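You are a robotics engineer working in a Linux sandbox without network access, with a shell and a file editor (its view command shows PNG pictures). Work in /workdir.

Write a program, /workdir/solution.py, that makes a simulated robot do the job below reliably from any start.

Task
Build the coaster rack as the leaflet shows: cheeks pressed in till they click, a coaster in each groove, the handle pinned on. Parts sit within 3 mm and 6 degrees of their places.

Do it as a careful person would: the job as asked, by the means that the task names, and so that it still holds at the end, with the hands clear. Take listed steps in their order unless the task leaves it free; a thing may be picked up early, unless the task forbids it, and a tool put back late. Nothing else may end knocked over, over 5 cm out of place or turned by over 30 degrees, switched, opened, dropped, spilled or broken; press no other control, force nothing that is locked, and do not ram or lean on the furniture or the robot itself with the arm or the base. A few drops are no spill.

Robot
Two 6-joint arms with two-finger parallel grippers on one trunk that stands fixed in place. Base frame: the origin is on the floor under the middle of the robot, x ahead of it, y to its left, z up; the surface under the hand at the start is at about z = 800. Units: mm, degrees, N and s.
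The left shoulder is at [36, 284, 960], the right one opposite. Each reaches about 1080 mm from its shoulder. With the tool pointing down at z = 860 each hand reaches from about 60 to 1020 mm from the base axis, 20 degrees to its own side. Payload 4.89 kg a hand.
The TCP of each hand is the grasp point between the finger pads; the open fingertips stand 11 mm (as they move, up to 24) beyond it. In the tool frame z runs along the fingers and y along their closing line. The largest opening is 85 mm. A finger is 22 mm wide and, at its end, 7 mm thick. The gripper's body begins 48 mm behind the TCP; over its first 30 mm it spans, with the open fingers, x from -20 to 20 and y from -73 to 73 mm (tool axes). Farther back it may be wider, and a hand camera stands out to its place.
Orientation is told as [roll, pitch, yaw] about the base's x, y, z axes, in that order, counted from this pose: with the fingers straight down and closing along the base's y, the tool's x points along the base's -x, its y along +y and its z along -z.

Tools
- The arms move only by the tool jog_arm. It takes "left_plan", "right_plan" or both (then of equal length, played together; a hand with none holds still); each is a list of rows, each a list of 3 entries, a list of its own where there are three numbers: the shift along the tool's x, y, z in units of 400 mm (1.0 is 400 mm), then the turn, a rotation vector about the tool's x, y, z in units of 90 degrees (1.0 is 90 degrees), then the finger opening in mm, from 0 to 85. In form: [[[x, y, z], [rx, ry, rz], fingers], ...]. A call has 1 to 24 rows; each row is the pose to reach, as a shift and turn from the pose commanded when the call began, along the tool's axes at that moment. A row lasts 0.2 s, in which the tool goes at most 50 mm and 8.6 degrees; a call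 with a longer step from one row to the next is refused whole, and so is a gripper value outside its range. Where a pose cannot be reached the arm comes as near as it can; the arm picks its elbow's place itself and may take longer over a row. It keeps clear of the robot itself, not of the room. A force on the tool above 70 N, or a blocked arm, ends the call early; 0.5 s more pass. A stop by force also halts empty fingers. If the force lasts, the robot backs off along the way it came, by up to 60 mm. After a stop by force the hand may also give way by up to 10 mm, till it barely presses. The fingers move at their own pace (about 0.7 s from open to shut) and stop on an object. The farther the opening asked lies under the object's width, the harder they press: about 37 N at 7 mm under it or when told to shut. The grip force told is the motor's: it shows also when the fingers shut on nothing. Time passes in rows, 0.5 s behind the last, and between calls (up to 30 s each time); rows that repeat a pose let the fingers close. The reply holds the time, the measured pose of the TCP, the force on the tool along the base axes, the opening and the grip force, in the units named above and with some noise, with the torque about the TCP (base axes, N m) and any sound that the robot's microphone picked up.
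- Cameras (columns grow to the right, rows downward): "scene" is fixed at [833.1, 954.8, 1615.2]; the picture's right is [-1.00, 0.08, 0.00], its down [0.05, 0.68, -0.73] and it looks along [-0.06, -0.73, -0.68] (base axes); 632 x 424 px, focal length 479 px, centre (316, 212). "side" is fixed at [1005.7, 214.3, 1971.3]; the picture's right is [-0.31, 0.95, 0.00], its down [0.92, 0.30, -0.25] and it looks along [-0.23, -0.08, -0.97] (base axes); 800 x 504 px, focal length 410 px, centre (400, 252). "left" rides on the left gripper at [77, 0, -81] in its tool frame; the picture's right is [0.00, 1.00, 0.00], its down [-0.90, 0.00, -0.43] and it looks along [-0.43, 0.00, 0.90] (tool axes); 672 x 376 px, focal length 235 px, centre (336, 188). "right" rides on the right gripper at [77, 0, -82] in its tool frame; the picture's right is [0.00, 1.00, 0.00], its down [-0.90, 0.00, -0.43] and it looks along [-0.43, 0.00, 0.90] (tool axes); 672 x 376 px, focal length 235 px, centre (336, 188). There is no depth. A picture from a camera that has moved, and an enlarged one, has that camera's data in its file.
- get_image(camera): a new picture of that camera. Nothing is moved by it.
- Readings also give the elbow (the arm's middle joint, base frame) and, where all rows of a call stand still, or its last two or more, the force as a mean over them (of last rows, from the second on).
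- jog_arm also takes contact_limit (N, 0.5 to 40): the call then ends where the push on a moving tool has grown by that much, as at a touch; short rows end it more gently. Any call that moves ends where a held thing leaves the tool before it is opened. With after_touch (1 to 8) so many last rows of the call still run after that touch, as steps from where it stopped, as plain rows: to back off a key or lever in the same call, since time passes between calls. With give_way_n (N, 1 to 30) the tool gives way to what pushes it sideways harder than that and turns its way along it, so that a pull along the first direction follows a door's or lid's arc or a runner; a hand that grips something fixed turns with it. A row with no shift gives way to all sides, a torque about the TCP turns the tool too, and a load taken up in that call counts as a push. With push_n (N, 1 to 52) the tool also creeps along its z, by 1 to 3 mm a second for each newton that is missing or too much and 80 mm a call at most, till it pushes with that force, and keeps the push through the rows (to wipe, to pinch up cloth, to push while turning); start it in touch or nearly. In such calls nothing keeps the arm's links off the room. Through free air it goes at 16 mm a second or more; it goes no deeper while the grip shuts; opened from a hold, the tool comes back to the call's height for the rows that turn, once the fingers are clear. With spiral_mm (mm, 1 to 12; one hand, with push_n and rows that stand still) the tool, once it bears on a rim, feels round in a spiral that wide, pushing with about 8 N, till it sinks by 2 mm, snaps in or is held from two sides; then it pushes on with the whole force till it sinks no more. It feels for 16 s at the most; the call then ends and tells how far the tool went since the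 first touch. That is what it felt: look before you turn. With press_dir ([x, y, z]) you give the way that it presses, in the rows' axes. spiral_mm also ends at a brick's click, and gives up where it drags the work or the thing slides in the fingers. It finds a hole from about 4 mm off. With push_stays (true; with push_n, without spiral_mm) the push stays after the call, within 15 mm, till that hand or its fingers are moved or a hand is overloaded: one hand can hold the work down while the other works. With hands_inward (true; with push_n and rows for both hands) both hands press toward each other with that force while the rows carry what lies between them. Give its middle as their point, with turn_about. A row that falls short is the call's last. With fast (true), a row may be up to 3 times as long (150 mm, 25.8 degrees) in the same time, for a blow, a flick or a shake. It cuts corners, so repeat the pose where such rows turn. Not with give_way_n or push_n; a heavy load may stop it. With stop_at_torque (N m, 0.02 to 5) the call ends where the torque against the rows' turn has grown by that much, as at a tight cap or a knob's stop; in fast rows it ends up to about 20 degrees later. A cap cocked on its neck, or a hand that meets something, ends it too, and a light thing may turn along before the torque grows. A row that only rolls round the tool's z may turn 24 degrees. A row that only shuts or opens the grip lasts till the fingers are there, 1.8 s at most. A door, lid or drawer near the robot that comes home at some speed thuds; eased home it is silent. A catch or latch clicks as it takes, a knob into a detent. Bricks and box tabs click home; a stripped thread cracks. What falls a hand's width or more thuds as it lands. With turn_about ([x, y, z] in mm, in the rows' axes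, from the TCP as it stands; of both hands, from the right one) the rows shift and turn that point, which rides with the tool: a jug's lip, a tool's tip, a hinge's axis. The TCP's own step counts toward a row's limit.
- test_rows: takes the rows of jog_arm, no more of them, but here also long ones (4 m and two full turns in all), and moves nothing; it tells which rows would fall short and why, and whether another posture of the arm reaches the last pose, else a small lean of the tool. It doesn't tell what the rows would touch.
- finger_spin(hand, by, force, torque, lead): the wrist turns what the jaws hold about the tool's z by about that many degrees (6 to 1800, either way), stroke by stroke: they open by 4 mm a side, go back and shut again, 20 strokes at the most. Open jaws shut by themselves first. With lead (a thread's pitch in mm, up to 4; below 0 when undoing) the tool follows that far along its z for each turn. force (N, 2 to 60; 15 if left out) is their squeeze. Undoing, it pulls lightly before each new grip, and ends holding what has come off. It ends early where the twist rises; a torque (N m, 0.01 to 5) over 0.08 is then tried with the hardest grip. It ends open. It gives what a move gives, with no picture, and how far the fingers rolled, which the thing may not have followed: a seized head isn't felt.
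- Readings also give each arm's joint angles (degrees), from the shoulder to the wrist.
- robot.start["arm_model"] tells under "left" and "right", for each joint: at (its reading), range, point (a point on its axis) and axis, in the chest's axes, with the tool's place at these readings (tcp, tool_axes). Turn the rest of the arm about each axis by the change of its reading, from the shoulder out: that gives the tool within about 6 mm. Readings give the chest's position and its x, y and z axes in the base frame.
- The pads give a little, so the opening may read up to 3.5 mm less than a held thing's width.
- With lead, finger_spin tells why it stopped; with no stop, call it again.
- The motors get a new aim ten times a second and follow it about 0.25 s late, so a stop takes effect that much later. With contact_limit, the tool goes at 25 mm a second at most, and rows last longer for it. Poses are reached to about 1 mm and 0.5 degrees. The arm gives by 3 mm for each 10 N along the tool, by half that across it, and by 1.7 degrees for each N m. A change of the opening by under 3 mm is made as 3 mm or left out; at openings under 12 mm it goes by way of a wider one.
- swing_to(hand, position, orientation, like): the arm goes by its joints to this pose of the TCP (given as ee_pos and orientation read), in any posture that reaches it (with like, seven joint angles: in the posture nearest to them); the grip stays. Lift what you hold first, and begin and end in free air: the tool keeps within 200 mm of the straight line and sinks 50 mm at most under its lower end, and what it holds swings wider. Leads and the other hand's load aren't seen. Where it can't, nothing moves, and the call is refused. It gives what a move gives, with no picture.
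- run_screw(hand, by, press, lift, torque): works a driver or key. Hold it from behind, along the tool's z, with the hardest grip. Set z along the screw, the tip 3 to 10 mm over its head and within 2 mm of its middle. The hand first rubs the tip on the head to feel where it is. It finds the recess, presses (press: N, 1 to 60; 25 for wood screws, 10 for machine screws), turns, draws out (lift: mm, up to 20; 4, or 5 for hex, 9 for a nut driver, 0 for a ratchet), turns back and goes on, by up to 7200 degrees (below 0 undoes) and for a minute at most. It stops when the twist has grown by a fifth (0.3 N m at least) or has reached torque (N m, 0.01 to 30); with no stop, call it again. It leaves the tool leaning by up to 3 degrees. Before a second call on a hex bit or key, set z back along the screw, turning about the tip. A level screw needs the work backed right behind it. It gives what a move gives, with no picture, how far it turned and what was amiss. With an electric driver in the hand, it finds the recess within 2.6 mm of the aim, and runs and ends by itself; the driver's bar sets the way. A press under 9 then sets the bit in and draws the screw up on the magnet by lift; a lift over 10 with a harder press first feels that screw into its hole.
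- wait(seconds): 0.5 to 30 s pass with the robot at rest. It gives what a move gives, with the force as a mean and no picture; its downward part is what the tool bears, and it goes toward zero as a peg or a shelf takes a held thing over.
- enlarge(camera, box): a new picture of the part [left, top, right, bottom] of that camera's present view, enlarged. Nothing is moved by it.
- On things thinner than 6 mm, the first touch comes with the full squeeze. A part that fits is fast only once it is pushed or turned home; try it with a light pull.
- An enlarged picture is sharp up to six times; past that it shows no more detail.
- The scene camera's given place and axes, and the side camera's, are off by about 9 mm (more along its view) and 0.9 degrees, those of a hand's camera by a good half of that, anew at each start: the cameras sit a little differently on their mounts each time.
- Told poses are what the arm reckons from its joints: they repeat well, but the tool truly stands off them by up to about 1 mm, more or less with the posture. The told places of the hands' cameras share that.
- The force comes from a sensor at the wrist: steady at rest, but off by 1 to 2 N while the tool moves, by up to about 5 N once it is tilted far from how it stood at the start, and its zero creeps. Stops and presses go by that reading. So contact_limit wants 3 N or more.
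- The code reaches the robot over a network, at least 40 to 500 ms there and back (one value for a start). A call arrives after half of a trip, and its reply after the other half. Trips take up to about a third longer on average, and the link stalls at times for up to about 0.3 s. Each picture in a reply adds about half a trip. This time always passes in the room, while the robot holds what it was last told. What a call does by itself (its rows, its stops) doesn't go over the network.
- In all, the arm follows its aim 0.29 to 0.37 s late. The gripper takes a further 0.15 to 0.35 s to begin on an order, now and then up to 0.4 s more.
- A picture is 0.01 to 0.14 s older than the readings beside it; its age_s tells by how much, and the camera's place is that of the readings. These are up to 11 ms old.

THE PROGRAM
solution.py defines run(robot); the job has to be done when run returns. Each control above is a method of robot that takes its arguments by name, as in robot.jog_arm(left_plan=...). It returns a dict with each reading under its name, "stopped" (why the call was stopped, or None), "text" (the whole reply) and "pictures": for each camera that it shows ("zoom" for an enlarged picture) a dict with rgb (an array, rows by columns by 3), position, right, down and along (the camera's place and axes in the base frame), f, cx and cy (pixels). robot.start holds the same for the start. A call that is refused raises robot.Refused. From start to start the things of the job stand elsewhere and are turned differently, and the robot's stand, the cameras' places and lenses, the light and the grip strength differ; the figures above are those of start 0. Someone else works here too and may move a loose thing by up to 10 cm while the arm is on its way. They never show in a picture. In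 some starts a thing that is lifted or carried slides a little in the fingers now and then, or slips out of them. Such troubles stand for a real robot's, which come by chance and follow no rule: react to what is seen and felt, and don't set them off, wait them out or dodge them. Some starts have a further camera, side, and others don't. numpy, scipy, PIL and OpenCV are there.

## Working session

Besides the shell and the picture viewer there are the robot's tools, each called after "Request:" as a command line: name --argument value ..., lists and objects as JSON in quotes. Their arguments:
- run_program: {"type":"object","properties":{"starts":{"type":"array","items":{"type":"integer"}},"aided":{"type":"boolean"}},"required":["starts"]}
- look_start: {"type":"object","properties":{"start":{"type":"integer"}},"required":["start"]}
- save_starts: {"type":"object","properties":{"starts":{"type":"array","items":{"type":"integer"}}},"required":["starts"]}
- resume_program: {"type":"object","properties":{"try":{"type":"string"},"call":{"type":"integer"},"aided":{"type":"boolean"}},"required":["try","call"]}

Start 0 reads:
t: 0.0
left_ee_pos: [589.8, 191.6, 1134.6]
left_orientation: [0.0, 0.0, 0.0]
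left_wrist_force: [0.0, 0.0, 0.0]
left_wrist_torque: [0.0, 0.0, 0.0]
left_gripper_width: 85.2
left_grip_force: 0.1
left_joint angles: [9.9, 9.3, 0.0, 81.1, 90.4, 90.0, 9.9]
left_elbow: [126.9, 400.9, 1378.9]
right_ee_pos: [443.0, -168.4, 1050.8]
right_orientation: [0.0, 0.0, 0.1]
right_wrist_force: [0.0, 0.0, 0.0]
right_wrist_torque: [0.0, 0.0, 0.0]
right_gripper_width: 85.2
right_grip_force: 0.0
right_joint angles: [16.3, -5.8, 0.0, 109.1, 103.3, 90.0, 16.2]
right_elbow: [16.9, -425.1, 1383.0]
chest position: [0.1, -0.0, 960.1]
chest axes: [[1.0, 0.0, 0.0], [0.0, 1.0, 0.0], [0.0, 0.0, 1.0]]
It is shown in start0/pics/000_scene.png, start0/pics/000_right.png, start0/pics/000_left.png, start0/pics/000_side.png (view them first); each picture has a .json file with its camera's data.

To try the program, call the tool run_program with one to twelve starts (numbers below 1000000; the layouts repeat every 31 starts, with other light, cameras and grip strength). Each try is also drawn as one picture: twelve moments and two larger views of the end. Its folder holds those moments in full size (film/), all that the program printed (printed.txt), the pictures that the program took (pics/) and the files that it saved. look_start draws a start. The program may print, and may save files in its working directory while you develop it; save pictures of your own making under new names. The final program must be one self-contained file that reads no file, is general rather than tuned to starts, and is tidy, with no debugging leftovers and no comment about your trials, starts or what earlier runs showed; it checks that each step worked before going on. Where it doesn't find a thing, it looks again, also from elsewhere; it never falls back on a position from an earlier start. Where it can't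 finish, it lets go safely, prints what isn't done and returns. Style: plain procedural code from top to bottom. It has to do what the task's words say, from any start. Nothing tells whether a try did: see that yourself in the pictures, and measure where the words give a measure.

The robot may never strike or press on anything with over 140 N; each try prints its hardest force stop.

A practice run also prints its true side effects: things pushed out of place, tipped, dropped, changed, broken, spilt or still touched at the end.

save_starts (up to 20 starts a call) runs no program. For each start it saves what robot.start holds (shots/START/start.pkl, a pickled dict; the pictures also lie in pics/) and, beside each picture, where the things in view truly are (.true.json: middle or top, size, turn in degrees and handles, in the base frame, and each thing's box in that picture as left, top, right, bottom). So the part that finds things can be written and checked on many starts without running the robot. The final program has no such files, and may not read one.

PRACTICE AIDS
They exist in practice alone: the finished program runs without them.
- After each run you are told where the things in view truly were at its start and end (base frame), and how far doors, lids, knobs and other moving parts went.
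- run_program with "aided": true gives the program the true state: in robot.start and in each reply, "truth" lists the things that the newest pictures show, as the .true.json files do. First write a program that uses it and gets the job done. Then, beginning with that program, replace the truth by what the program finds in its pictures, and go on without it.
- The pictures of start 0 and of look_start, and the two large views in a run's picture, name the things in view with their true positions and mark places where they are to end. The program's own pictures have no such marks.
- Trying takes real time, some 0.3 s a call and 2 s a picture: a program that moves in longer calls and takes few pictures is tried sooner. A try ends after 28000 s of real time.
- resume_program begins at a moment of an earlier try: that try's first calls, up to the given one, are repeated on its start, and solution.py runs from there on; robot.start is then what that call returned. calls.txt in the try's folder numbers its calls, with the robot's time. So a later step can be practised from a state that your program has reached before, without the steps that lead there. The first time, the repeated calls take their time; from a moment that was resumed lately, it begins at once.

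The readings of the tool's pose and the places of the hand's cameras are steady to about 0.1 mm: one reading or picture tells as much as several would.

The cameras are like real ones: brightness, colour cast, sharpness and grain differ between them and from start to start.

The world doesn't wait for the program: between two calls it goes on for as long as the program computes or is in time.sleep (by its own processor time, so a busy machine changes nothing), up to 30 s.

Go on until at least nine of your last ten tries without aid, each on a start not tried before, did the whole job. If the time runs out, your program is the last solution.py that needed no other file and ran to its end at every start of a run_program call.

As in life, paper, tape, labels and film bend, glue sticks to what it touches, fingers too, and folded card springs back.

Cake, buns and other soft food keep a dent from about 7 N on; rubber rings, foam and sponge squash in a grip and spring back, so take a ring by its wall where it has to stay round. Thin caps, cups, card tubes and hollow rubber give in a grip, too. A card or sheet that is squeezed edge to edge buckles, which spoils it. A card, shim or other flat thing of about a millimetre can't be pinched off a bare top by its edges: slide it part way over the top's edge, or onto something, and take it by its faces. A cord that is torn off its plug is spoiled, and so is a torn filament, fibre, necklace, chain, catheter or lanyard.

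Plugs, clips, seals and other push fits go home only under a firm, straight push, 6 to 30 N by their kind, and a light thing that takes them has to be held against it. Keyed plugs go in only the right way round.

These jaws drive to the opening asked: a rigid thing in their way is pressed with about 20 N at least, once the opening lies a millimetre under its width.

```bash
cd /workdir; ls -laR . | head -50; for f in start0/pics/*.json; do echo $f; cat $f; echo; done
```

```text
.:
total 16
drwxr-xr-x  4 agent agent 4096 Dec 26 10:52 .
drwxr-xr-x 22 root  root  4096 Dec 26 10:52 ..
drwxr-xr-x  2 agent agent 4096 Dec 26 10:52 pics
drwxr-xr-x  3 agent agent 4096 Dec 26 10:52 start0

./pics:
total 8
drwxr-xr-x 2 agent agent 4096 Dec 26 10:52 .
drwxr-xr-x 4 agent agent 4096 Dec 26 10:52 ..

./start0:
total 12
drwxr-xr-x 3 agent agent 4096 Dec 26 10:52 .
drwxr-xr-x 4 agent agent 4096 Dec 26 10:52 ..
drwxr-xr-x 2 agent agent 4096 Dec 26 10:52 pics

./start0/pics:
total 1872
drwxr-xr-x 2 agent agent   4096 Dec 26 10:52 .
drwxr-xr-x 3 agent agent   4096 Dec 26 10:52 ..
-rw-r--r-- 1 agent agent    191 Jan  1  1970 000_left.json
-rw-r--r-- 1 agent agent 411035 Jan  1  1970 000_left.png
-rw-r--r-- 1 agent agent    193 Jan  1  1970 000_right.json
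-rw-r--r-- 1 agent agent 383958 Jan  1  1970 000_right.png
-rw-r--r-- 1 agent agent    194 Jan  1  1970 000_scene.json
-rw-r--r-- 1 agent agent 464388 Jan  1  1970 000_scene.png
-rw-r--r-- 1 agent agent    196 Jan  1  1970 000_side.json
-rw-r--r-- 1 agent agent 623944 Jan  1  1970 000_side.png
start0/pics/000_left.json
{"position": [513.1, 192.5, 1215.7], "right": [0.0005, 1.0, 0.0002], "down": [0.9024, -0.0005, 0.4309], "along": [0.4309, -0.0, -0.9024], "f": 234.8, "cx": 336.0, "cy": 188.0, "age_s": 0.033}
start0/pics/000_right.json
{"position": [367.0, -168.2, 1132.7], "right": [-0.001, 1.0, 0.0002], "down": [0.9024, 0.0008, 0.4308], "along": [0.4308, 0.0006, -0.9024], "f": 234.8, "cx": 336.0, "cy": 188.0, "age_s": 0.028}
start0/pics/000_scene.json
{"position": [833.1, 954.8, 1615.2], "right": [-0.997, 0.0779, 0.0], "down": [0.0531, 0.6798, -0.7314], "along": [-0.057, -0.7292, -0.6819], "f": 478.8, "cx": 316.0, "cy": 212.0, "age_s": 0.035}
start0/pics/000_side.json
{"position": [1005.7, 214.3, 1971.3], "right": [-0.3108, 0.9505, 0.0], "down": [0.9212, 0.3012, -0.2463], "along": [-0.2341, -0.0765, -0.9692], "f": 410.2, "cx": 400.0, "cy": 252.0, "age_s": 0.02}
```

View /workdir/start0/pics/000_scene.png

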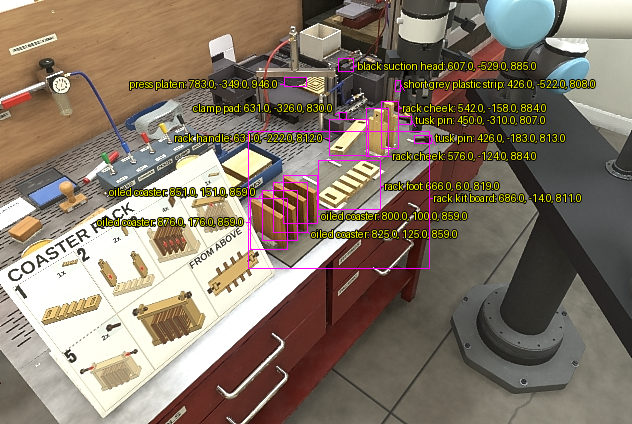

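View /workdir/start0/pics/000_right.png

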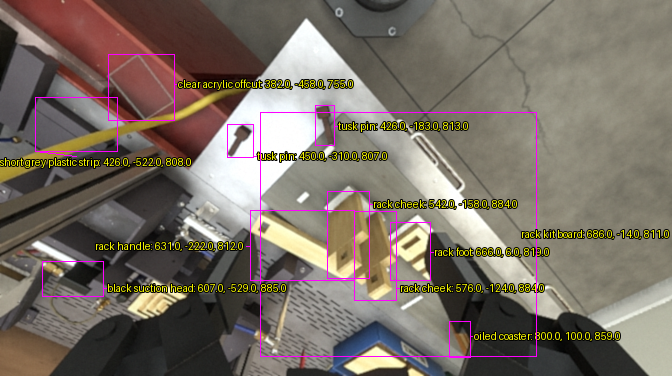

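View /workdir/start0/pics/000_left.png

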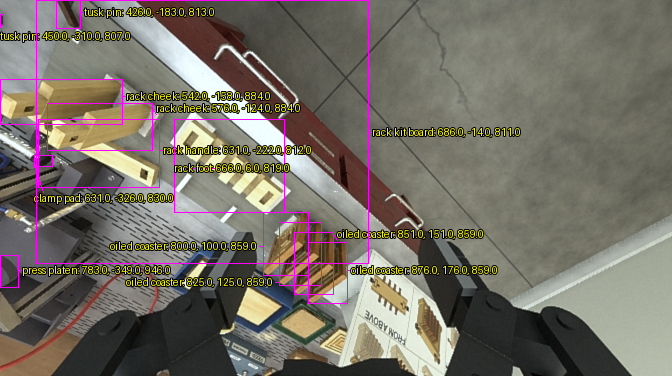

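View /workdir/start0/pics/000_side.png

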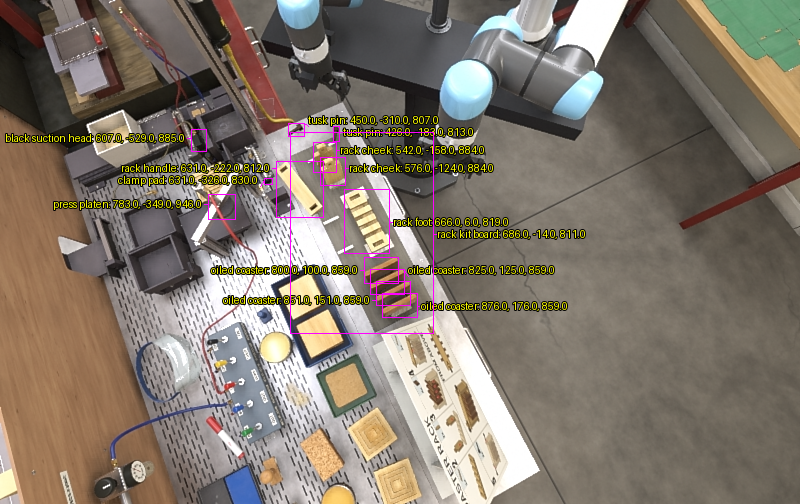

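Request:
save_starts --starts '[0,1,2,3,4,5,6,7,8,9,10,11,12,13,14,15,16,17,18,19]'

```text
shots/0: start.pkl, pics/000_scene.true.json, pics/000_right.true.json, pics/000_left.true.json, pics/000_side.true.json
shots/1: start.pkl, pics/000_scene.true.json, pics/000_right.true.json, pics/000_left.true.json, pics/000_side.true.json
shots/2: start.pkl, pics/000_scene.true.json, pics/000_right.true.json, pics/000_left.true.json, pics/000_side.true.json
shots/3: start.pkl, pics/000_scene.true.json, pics/000_right.true.json, pics/000_left.true.json, pics/000_side.true.json
shots/4: start.pkl, pics/000_scene.true.json, pics/000_right.true.json, pics/000_left.true.json, pics/000_side.true.json
shots/5: start.pkl, pics/000_scene.true.json, pics/000_right.true.json, pics/000_left.true.json, pics/000_side.true.json
shots/6: start.pkl, pics/000_scene.true.json, pics/000_right.true.json, pics/000_left.true.json, pics/000_side.true.json
shots/7: start.pkl, pics/000_scene.true.json, pics/000_right.true.json, pics/000_left.true.json, pics/000_side.true.json
shots/8: start.pkl, pics/000_scene.true.json, pics/000_right.true.json, pics/000_left.true.json, pics/000_side.true.json
shots/9: start.pkl, pics/000_scene.true.json, pics/000_right.true.json, pics/000_left.true.json, pics/000_side.true.json
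shots/10: start.pkl, pics/000_scene.true.json, pics/000_right.true.json, pics/000_left.true.json, pics/000_side.true.json
shots/11: start.pkl, pics/000_scene.true.json, pics/000_right.true.json, pics/000_left.true.json, pics/000_side.true.json
shots/12: start.pkl, pics/000_scene.true.json, pics/000_right.true.json, pics/000_left.true.json, pics/000_side.true.json
shots/13: start.pkl, pics/000_scene.true.json, pics/000_right.true.json, pics/000_left.true.json, pics/000_side.true.json
shots/14: start.pkl, pics/000_scene.true.json, pics/000_right.true.json, pics/000_left.true.json, pics/000_side.true.json
shots/15: start.pkl, pics/000_scene.true.json, pics/000_right.true.json, pics/000_left.true.json, pics/000_side.true.json
shots/16: start.pkl, pics/000_scene.true.json, pics/000_right.true.json, pics/000_left.true.json, pics/000_side.true.json
shots/17: start.pkl, pics/000_scene.true.json, pics/000_right.true.json, pics/000_left.true.json, pics/000_side.true.json
shots/18: start.pkl, pics/000_scene.true.json, pics/000_right.true.json, pics/000_left.true.json, pics/000_side.true.json
shots/19: start.pkl, pics/000_scene.true.json, pics/000_right.true.json, pics/000_left.true.json, pics/000_side.true.json
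```

```bash
cd /workdir; ls -R shots | head -40; nproc; free -g; python3 -c "import cv2, scipy, numpy; print(cv2.__version__, scipy.__version__, numpy.__version__)"; python3 --version; pip list 2>/dev/null
```

```text
shots:
0
1
10
11
12
13
14
15
16
17
18
19
2
3
4
5
6
7
8
9

shots/0:
pics
start.pkl

shots/0/pics:
000_left.json
000_left.png
000_left.true.json
000_right.json
000_right.png
000_right.true.json
000_scene.json
000_scene.png
000_scene.true.json
000_side.json
000_side.png
000_side.true.json

2
               total        used        free      shared  buff/cache   available
Mem:               3           0           3           0           0           3
Swap:              0           0           0
4.12.0 1.16.1 2.3.5
Python 3.13.15
```

Request:
save_starts --starts '[20,21,22,23,24,25,26,27,28,29,30]'

```text
shots/20: start.pkl, pics/000_scene.true.json, pics/000_right.true.json, pics/000_left.true.json, pics/000_side.true.json
shots/21: start.pkl, pics/000_scene.true.json, pics/000_right.true.json, pics/000_left.true.json, pics/000_side.true.json
shots/22: start.pkl, pics/000_scene.true.json, pics/000_right.true.json, pics/000_left.true.json, pics/000_side.true.json
shots/23: start.pkl, pics/000_scene.true.json, pics/000_right.true.json, pics/000_left.true.json, pics/000_side.true.json
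shots/24: start.pkl, pics/000_scene.true.json, pics/000_right.true.json, pics/000_left.true.json, pics/000_side.true.json
shots/25: start.pkl, pics/000_scene.true.json, pics/000_right.true.json, pics/000_left.true.json, pics/000_side.true.json
shots/26: start.pkl, pics/000_scene.true.json, pics/000_right.true.json, pics/000_left.true.json, pics/000_side.true.json
shots/27: start.pkl, pics/000_scene.true.json, pics/000_right.true.json, pics/000_left.true.json, pics/000_side.true.json
shots/28: start.pkl, pics/000_scene.true.json, pics/000_right.true.json, pics/000_left.true.json, pics/000_side.true.json
shots/29: start.pkl, pics/000_scene.true.json, pics/000_right.true.json, pics/000_left.true.json, pics/000_side.true.json
shots/30: start.pkl, pics/000_scene.true.json, pics/000_right.true.json, pics/000_left.true.json, pics/000_side.true.json
```

```bash
cd /workdir; cat shots/0/pics/000_side.true.json; echo; python3 -c "
import pickle
s=pickle.load(open('shots/0/start.pkl','rb'))
for k,v in s.items():
    if k=='pictures':
        for c,p in v.items(): print(c,{a:(b if a!='rgb' else b.shape) for a,b in p.items()})
    else: print(k,repr(v))
"
```

```text
{"time_s": 0.0, "things": [{"name": "oiled coaster", "centre": [876.0, 176.0, 859.0], "size": [12.0, 95.0, 95.0], "yaw": -135.0, "tilt": 0, "foot_top_z": [812.0, 907.0], "box": [382, 293, 417, 317]}, {"name": "oiled coaster", "centre": [851.0, 151.0, 859.0], "size": [12.0, 95.0, 95.0], "yaw": -135.0, "tilt": 0, "foot_top_z": [812.0, 907.0], "box": [376, 281, 410, 305]}, {"name": "oiled coaster", "centre": [825.0, 125.0, 859.0], "size": [12.0, 95.0, 95.0], "yaw": -135.0, "tilt": 0, "foot_top_z": [812.0, 907.0], "box": [370, 269, 404, 294]}, {"name": "oiled coaster", "centre": [800.0, 100.0, 859.0], "size": [12.0, 95.0,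 95.0], "yaw": -135.0, "tilt": 0, "foot_top_z": [812.0, 907.0], "box": [364, 257, 398, 283]}, {"name": "tusk pin", "centre": [426.0, -183.0, 813.0], "size": [51.0, 16.0, 16.0], "yaw": -166.0, "tilt": 11, "foot_top_z": [800.0, 825.0], "box": [333, 126, 339, 141]}, {"name": "tusk pin", "centre": [450.0, -310.0, 807.0], "size": [51.0, 16.0, 16.0], "yaw": 141.0, "tilt": 7, "foot_top_z": [796.0, 817.0], "box": [288, 123, 304, 136]}, {"name": "rack handle", "centre": [631.0, -222.0, 812.0], "size": [190.0, 44.0, 12.0], "yaw": 56.0, "tilt": 9, "foot_top_z": [800.0, 825.0], "box": [276, 161, 323, 217]}, {"name": "rack cheek", "centre": [576.0, -124.0, 884.0], "size": [12.0, 56.0, 144.0], "yaw": -135.0, "tilt": 0, "foot_top_z": [812.0, 956.0], "box": [320, 157, 345, 185]}, {"name": "rack cheek", "centre": [542.0, -158.0, 884.0], "size": [12.0, 56.0, 144.0], "yaw": -135.0, "tilt": 0, "foot_top_z": [812.0, 956.0], "box": [313, 142, 336, 172]}, {"name": "clamp pad", "centre": [631.0, -326.0, 830.0], "moves": "slides", "axis": [0.71, 0.71, 0.0], "now": -0.0, "shut_open": [0.0, 30.0], "box": [264, 178, 272, 184]}, {"name": "rack foot", "centre": [666.0, 6.0, 819.0], "size": [190.0, 56.0, 20.0], "yaw": -135.0, "tilt": 0, "foot_top_z": [809.0, 829.0], "box": [344, 189, 389, 253]}, {"name": "rack kit board", "centre": [686.0, -14.0, 811.0], "size": [600.0, 184.0, 23.0], "yaw": -135.0, "tilt": 0, "foot_top_z": [800.0, 823.0], "box": [290, 132, 433, 333]}, {"name": "press platen", "centre": [783.0, -349.0, 946.0], "moves": "slides", "axis": [0.0, 0.0, -1.0], "now": -0.0, "shut_open": [0.0, 70.0], "box": [208, 194, 235, 219]}, {"name": "clear acrylic offcut", "centre": [382.0, -458.0, 755.0], "size": [70.0, 60.0, 3.0], "yaw": -153.0, "tilt": 0, "foot_top_z": [754.0, 757.0]}, {"name": "black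 suction head", "centre": [607.0, -529.0, 885.0], "size": [62.0, 17.0, 46.0], "yaw": -135.0, "tilt": 0, "foot_top_z": [862.0, 908.0], "box": [191, 129, 206, 151]}, {"name": "short grey plastic strip", "centre": [426.0, -522.0, 808.0], "size": [86.0, 18.0, 16.0], "yaw": -135.0, "tilt": 0, "foot_top_z": [800.0, 816.0]}]}
stopped None
text 't: 0.0\nleft_ee_pos: [589.8, 191.6, 1134.6]\nleft_orientation: [0.0, 0.0, 0.0]\nleft_wrist_force: [0.0, 0.0, 0.0]\nleft_wrist_torque: [0.0, 0.0, 0.0]\nleft_gripper_width: 85.2\nleft_grip_force: 0.1\nleft_joint angles: [9.9, 9.3, 0.0, 81.1, 90.4, 90.0, 9.9]\nleft_elbow: [126.9, 400.9, 1378.9]\nright_ee_pos: [443.0, -168.4, 1050.8]\nright_orientation: [0.0, 0.0, 0.1]\nright_wrist_force: [0.0, 0.0, 0.0]\nright_wrist_torque: [0.0, 0.0, 0.0]\nright_gripper_width: 85.2\nright_grip_force: 0.0\nright_joint angles: [16.3, -5.8, 0.0, 109.1, 103.3, 90.0, 16.2]\nright_elbow: [16.9, -425.1, 1383.0]\nchest position: [0.1, -0.0, 960.1]\nchest axes: [[1.0, 0.0, 0.0], [0.0, 1.0, 0.0], [0.0, 0.0, 1.0]]'
t 0.0
left_ee_pos [589.8, 191.6, 1134.6]
left_orientation [0.0, 0.0, 0.0]
left_wrist_force [0.0, 0.0, 0.0]
left_wrist_torque [0.0, 0.0, 0.0]
left_gripper_width 85.2
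left_grip_force 0.1
left_joint angles [9.9, 9.3, 0.0, 81.1, 90.4, 90.0, 9.9]
left_elbow [126.9, 400.9, 1378.9]
right_ee_pos [443.0, -168.4, 1050.8]
right_orientation [0.0, 0.0, 0.1]
right_wrist_force [0.0, 0.0, 0.0]
right_wrist_torque [0.0, 0.0, 0.0]
right_gripper_width 85.2
right_grip_force 0.0
right_joint angles [16.3, -5.8, 0.0, 109.1, 103.3, 90.0, 16.2]
right_elbow [16.9, -425.1, 1383.0]
chest position [0.1, -0.0, 960.1]
chest axes [[1.0, 0.0, 0.0], [0.0, 1.0, 0.0], [0.0, 0.0, 1.0]]
scene {'position': array([ 833.1,  954.8, 1615.2]), 'right': array([-0.997 ,  0.0779,  0.    ]), 'down': array([ 0.0531,  0.6798, -0.7314]), 'along': array([-0.057 , -0.7292, -0.6819]), 'f': 478.8, 'cx': 316.0, 'cy': 212.0, 'age_s': 0.035, 'rgb': (424, 632, 3)}
right {'position': array([ 367. , -168.2, 1132.7]), 'right': array([-1.e-03,  1.e+00,  2.e-04]), 'down': array([9.024e-01, 8.000e-04, 4.308e-01]), 'along': array([ 4.308e-01,  6.000e-04, -9.024e-01]), 'f': 234.8, 'cx': 336.0, 'cy': 188.0, 'age_s': 0.028, 'rgb': (376, 672, 3)}
left {'position': array([ 513.1,  192.5, 1215.7]), 'right': array([5.e-04, 1.e+00, 2.e-04]), 'down': array([ 9.024e-01, -5.000e-04,  4.309e-01]), 'along': array([ 0.4309, -0.    , -0.9024]), 'f': 234.8, 'cx': 336.0, 'cy': 188.0, 'age_s': 0.033, 'rgb': (376, 672, 3)}
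side {'position': array([1005.7,  214.3, 1971.3]), 'right': array([-0.3108,  0.9505,  0.    ]), 'down': array([ 0.9212,  0.3012, -0.2463]), 'along': array([-0.2341, -0.0765, -0.9692]), 'f': 410.2, 'cx': 400.0, 'cy': 252.0, 'age_s': 0.02, 'rgb': (504, 800, 3)}
arm_model {'left': {'at': [9.88, 9.34, 0.0, 81.07, 90.43, 90.01, 9.89], 'range': [[-170.0, 170.0], [-95.0, 112.0], [0.0, 0.0], [2.0, 164.0], [-66.0, 273.0], [-170.0, 170.0], [-175.0, 175.0]], 'point': [[60.0, 420.0, 0.0], [36.3, 284.0, 0.0], [36.3, 284.0, 0.0], [126.8, 401.3, 419.4], [513.0, 334.0, 416.6], [491.2, 208.9, 416.6], [589.7, 191.7, 316.6]], 'axis': [[0.0, 0.0, -1.0], [0.1717, 0.9852, 0.0], [0.0, 0.0, 0.0], [0.1717, 0.9852, 0.0], [-0.1717, -0.9852, 0.0], [0.9852, -0.1717, 0.0004], [-0.0004, -0.0001, 1.0]], 'slides': [False, False, False, False, False, False, False], 'tcp': [589.8, 191.7, 174.6], 'tool_axes': [[-1.0, 0.0, -0.0004], [0.0, 1.0, 0.0001], [0.0004, 0.0001, -1.0]]}, 'right': {'at': [16.28, -5.83, 0.0, 109.1, 103.27, 89.99, 16.23], 'range': [[-170.0, 170.0], [-95.0, 112.0], [0.0, 0.0], [2.0, 164.0], [-66.0, 273.0], [-170.0, 170.0], [-175.0, 175.0]], 'point': [[60.0, -420.0, 0.0], [21.3, -287.5, 0.0], [21.3, -287.5, 0.0], [16.6, -425.4, 422.8], [382.8, -318.4, 332.9], [347.2, -196.5, 332.9], [443.2, -168.4, 232.9]], 'axis': [[0.0, 0.0, 1.0], [-0.2804, 0.9599, 0.0], [0.0, 0.0, 0.0], [-0.2804, 0.9599, 0.0], [0.2804, -0.9599, 0.0], [-0.9599, -0.2804, -0.0001], [0.0001, 0.0002, -1.0]], 'slides': [False, False, False, False, False, False, False], 'tcp': [443.2, -168.4, 90.8], 'tool_axes': [[-1.0, -0.001, -0.0001], [-0.001, 1.0, 0.0002], [0.0001, 0.0002, -1.0]]}}
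```

```bash
cd /workdir; mkdir -p tools view; cat > tools/summ.py <<'E'
import pickle, json, glob, numpy as np
for i in range(31):
    s=pickle.load(open(f'shots/{i}/start.pkl','rb'))
    T={}
    th=[]
    for f in glob.glob(f'shots/{i}/pics/*.true.json'):
        for t in json.load(open(f))['things']:
            t=dict(t); t.pop('box',None)
            if t not in th: th.append(t)
    print('==',i,list(s['pictures']),'L',s['left_ee_pos'],s['left_orientation'],'R',s['right_ee_pos'],s['right_orientation'],s['chest position'])
    b=[t for t in th if t['name']=='rack kit board'][0]
    c=np.array(b['centre']);a=np.radians(b['yaw'])
    R=np.array([[np.cos(a),-np.sin(a),0],[np.sin(a),np.cos(a),0],[0,0,1]])
    print('   board',b['centre'],b['size'],b['yaw'],b['foot_top_z'])
    for t in th:
        if any(k in t['name'] for k in ['rack','coaster','pin']) and 'size' in t and t is not b:
            l=R.T@(np.array(t['centre'])-c); l[2]=t['centre'][2]-b['foot_top_z'][0]
            print('    ',t['name'],np.round(l),t['size'],round((t['yaw']-b['yaw']+180)%360-180),t['tilt'])
E
python3 tools/summ.py
```

```text
== 0 ['scene', 'right', 'left', 'side'] L [589.8, 191.6, 1134.6] [0.0, 0.0, 0.0] R [443.0, -168.4, 1050.8] [0.0, 0.0, 0.1] [0.1, -0.0, 960.1]
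   board [686.0, -14.0, 811.0] [600.0, 184.0, 23.0] -135.0 [800.0, 823.0]
     oiled coaster [-269.    0.   59.] [12.0, 95.0, 95.0] 0 0
     oiled coaster [-233.    0.   59.] [12.0, 95.0, 95.0] 0 0
     oiled coaster [-197.    0.   59.] [12.0, 95.0, 95.0] 0 0
     oiled coaster [-161.    0.   59.] [12.0, 95.0, 95.0] 0 0
     tusk pin [303. -64.  13.] [51.0, 16.0, 16.0] -31 11
     tusk pin [376.  42.   7.] [51.0, 16.0, 16.0] -84 7
     rack handle [186. 108.  12.] [190.0, 44.0, 12.0] -169 9
     rack cheek [156.  -0.  84.] [12.0, 56.0, 144.0] 0 0
     rack cheek [204.  -0.  84.] [12.0, 56.0, 144.0] 0 0
     rack foot [ -0. -28.  19.] [190.0, 56.0, 20.0] 0 0
== 1 ['scene', 'right', 'left', 'side'] L [606.6, 275.4, 1101.5] [0.0, 0.0, 0.0] R [448.0, -156.1, 1158.1] [0.0, -0.1, 0.0] [0.1, 0.0, 960.0]
   board [757.0, 57.0, 811.0] [600.0, 184.0, 23.0] -135.0 [800.0, 823.0]
     oiled coaster [-269.    0.   59.] [12.0, 95.0, 95.0] 0 0
     oiled coaster [-233.   -1.   59.] [12.0, 95.0, 95.0] 0 0
     oiled coaster [-197.    0.   59.] [12.0, 95.0, 95.0] 0 0
     oiled coaster [-161.   -1.   59.] [12.0, 95.0, 95.0] 0 0
     tusk pin [189.  71.  16.] [51.0, 16.0, 16.0] 127 7
     tusk pin [347.  18.   7.] [51.0, 16.0, 16.0] -92 7
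     rack handle [ 1. 64. 22.] [190.0, 44.0, 12.0] 0 0
     rack cheek [157.  -0.  84.] [12.0, 56.0, 144.0] 0 0
     rack cheek [205.  -0.  84.] [12.0, 56.0, 144.0] 0 0
     rack foot [ -0. -28.  19.] [190.0, 56.0, 20.0] 0 0
== 2 ['scene', 'right', 'left', 'side'] L [542.9, 140.0, 1128.2] [-0.1, 0.0, 0.0] R [478.6, -292.1, 1150.8] [0.0, 0.2, 0.0] [-0.1, 0.1, 959.9]
   board [686.0, -85.0, 811.0] [600.0, 184.0, 23.0] -135.0 [800.0, 823.0]
     oiled coaster [-269.   -1.   59.] [12.0, 95.0, 95.0] 0 0
     oiled coaster [-233.    0.   59.] [12.0, 95.0, 95.0] 0 0
     oiled coaster [-197.   -1.   59.] [12.0, 95.0, 95.0] 0 0
     oiled coaster [-161.    0.   59.] [12.0, 95.0, 95.0] 0 0
     tusk pin [311. -92.  12.] [51.0, 16.0, 16.0] 147 21
     tusk pin [271.  59.  17.] [51.0, 16.0, 16.0] 24 0
     rack handle [  11. -101.   13.] [190.0, 44.0, 12.0] -3 15
     rack cheek [156.  -0.  84.] [12.0, 56.0, 144.0] 0 0
     rack cheek [204.  -0.  84.] [12.0, 56.0, 144.0] 0 0
     rack foot [ -0. -28.  19.] [190.0, 56.0, 20.0] 0 0
     grooved pine coaster [289. 325.  64.] [95.0, 95.0, 12.0] 0 0
== 3 ['scene', 'right', 'left', 'side'] L [385.3, 491.3, 1137.0] [0.3, 0.1, 0.1] R [388.1, 12.6, 1158.7] [0.1, -0.1, -0.1] [-0.1, 0.1, 960.0]
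   board [395.0, 425.0, 811.0] [600.0, 184.0, 23.0] -90.0 [800.0, 823.0]
     oiled coaster [-269.    0.   59.] [12.0, 95.0, 95.0] 0 0
     oiled coaster [-233.    0.   59.] [12.0, 95.0, 95.0] 0 0
     oiled coaster [-197.    0.   59.] [12.0, 95.0, 95.0] 0 0
     oiled coaster [-161.    0.   59.] [12.0, 95.0, 95.0] 0 0
     tusk pin [197.  83.  15.] [51.0, 16.0, 16.0] -76 10
     tusk pin [281. 106.   7.] [51.0, 16.0, 16.0] 170 90
     rack handle [-203.  111.   12.] [190.0, 44.0, 12.0] 6 10
     rack cheek [156.  -0.  84.] [12.0, 56.0, 144.0] 0 0
     rack cheek [204.  -0.  84.] [12.0, 56.0, 144.0] 0 0
     rack foot [ -0. -28.  19.] [190.0, 56.0, 20.0] 0 0
     pine blank [-122.  227.   34.] [95.0, 95.0, 12.0] 2 0
     pine blank [-122.  226.   22.] [95.0, 95.0, 12.0] 2 0
     pine blank [-122.  227.   10.] [95.0, 95.0, 12.0] 0 0
== 4 ['scene', 'right', 'left', 'side'] L [541.0, 299.1, 1138.3] [0.0, 0.0, 0.0] R [462.8, -104.1, 1070.1] [0.0, 0.0, 0.0] [0.0, -0.0, 959.9]
   board [757.0, 57.0, 811.0] [600.0, 184.0, 23.0] -135.0 [800.0, 823.0]
     oiled coaster [-269.    0.   59.] [12.0, 95.0, 95.0] 0 0
     oiled coaster [-232.    0.   59.] [12.0, 95.0, 95.0] 0 0
     oiled coaster [-197.    0.   59.] [12.0, 95.0, 95.0] 0 0
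     oiled coaster [-160.    0.   59.] [12.0, 95.0, 95.0] 0 0
     tusk pin [ 268. -125.    7.] [51.0, 16.0, 16.0] 28 90
     tusk pin [269. 105.  11.] [51.0, 16.0, 16.0] 124 8
     rack handle [ 6. 83. 22.] [190.0, 44.0, 12.0] -19 0
     rack cheek [157.  -0.  84.] [12.0, 56.0, 144.0] 0 0
     rack cheek [205.  -0.  84.] [12.0, 56.0, 144.0] 0 0
     rack foot [  1. -28.  19.] [190.0, 56.0, 20.0] 0 0
== 5 ['scene', 'right', 'left', 'side'] L [350.3, 894.5, 1068.5] [0.0, 0.0, 0.0] R [468.4, 70.4, 1087.5] [-0.1, 0.1, 0.1] [0.0, -0.2, 959.9]Traceback (most recent call last):
  File "/workdir/tools/summ.py", line 11, in <module>
    b=[t for t in th if t['name']=='rack kit board'][0]
      ~~~~~~~~~~~~~~~~~~~~~~~~~~~~~~~~~~~~~~~~~~~~~~^^^
IndexError: list index out of range
```

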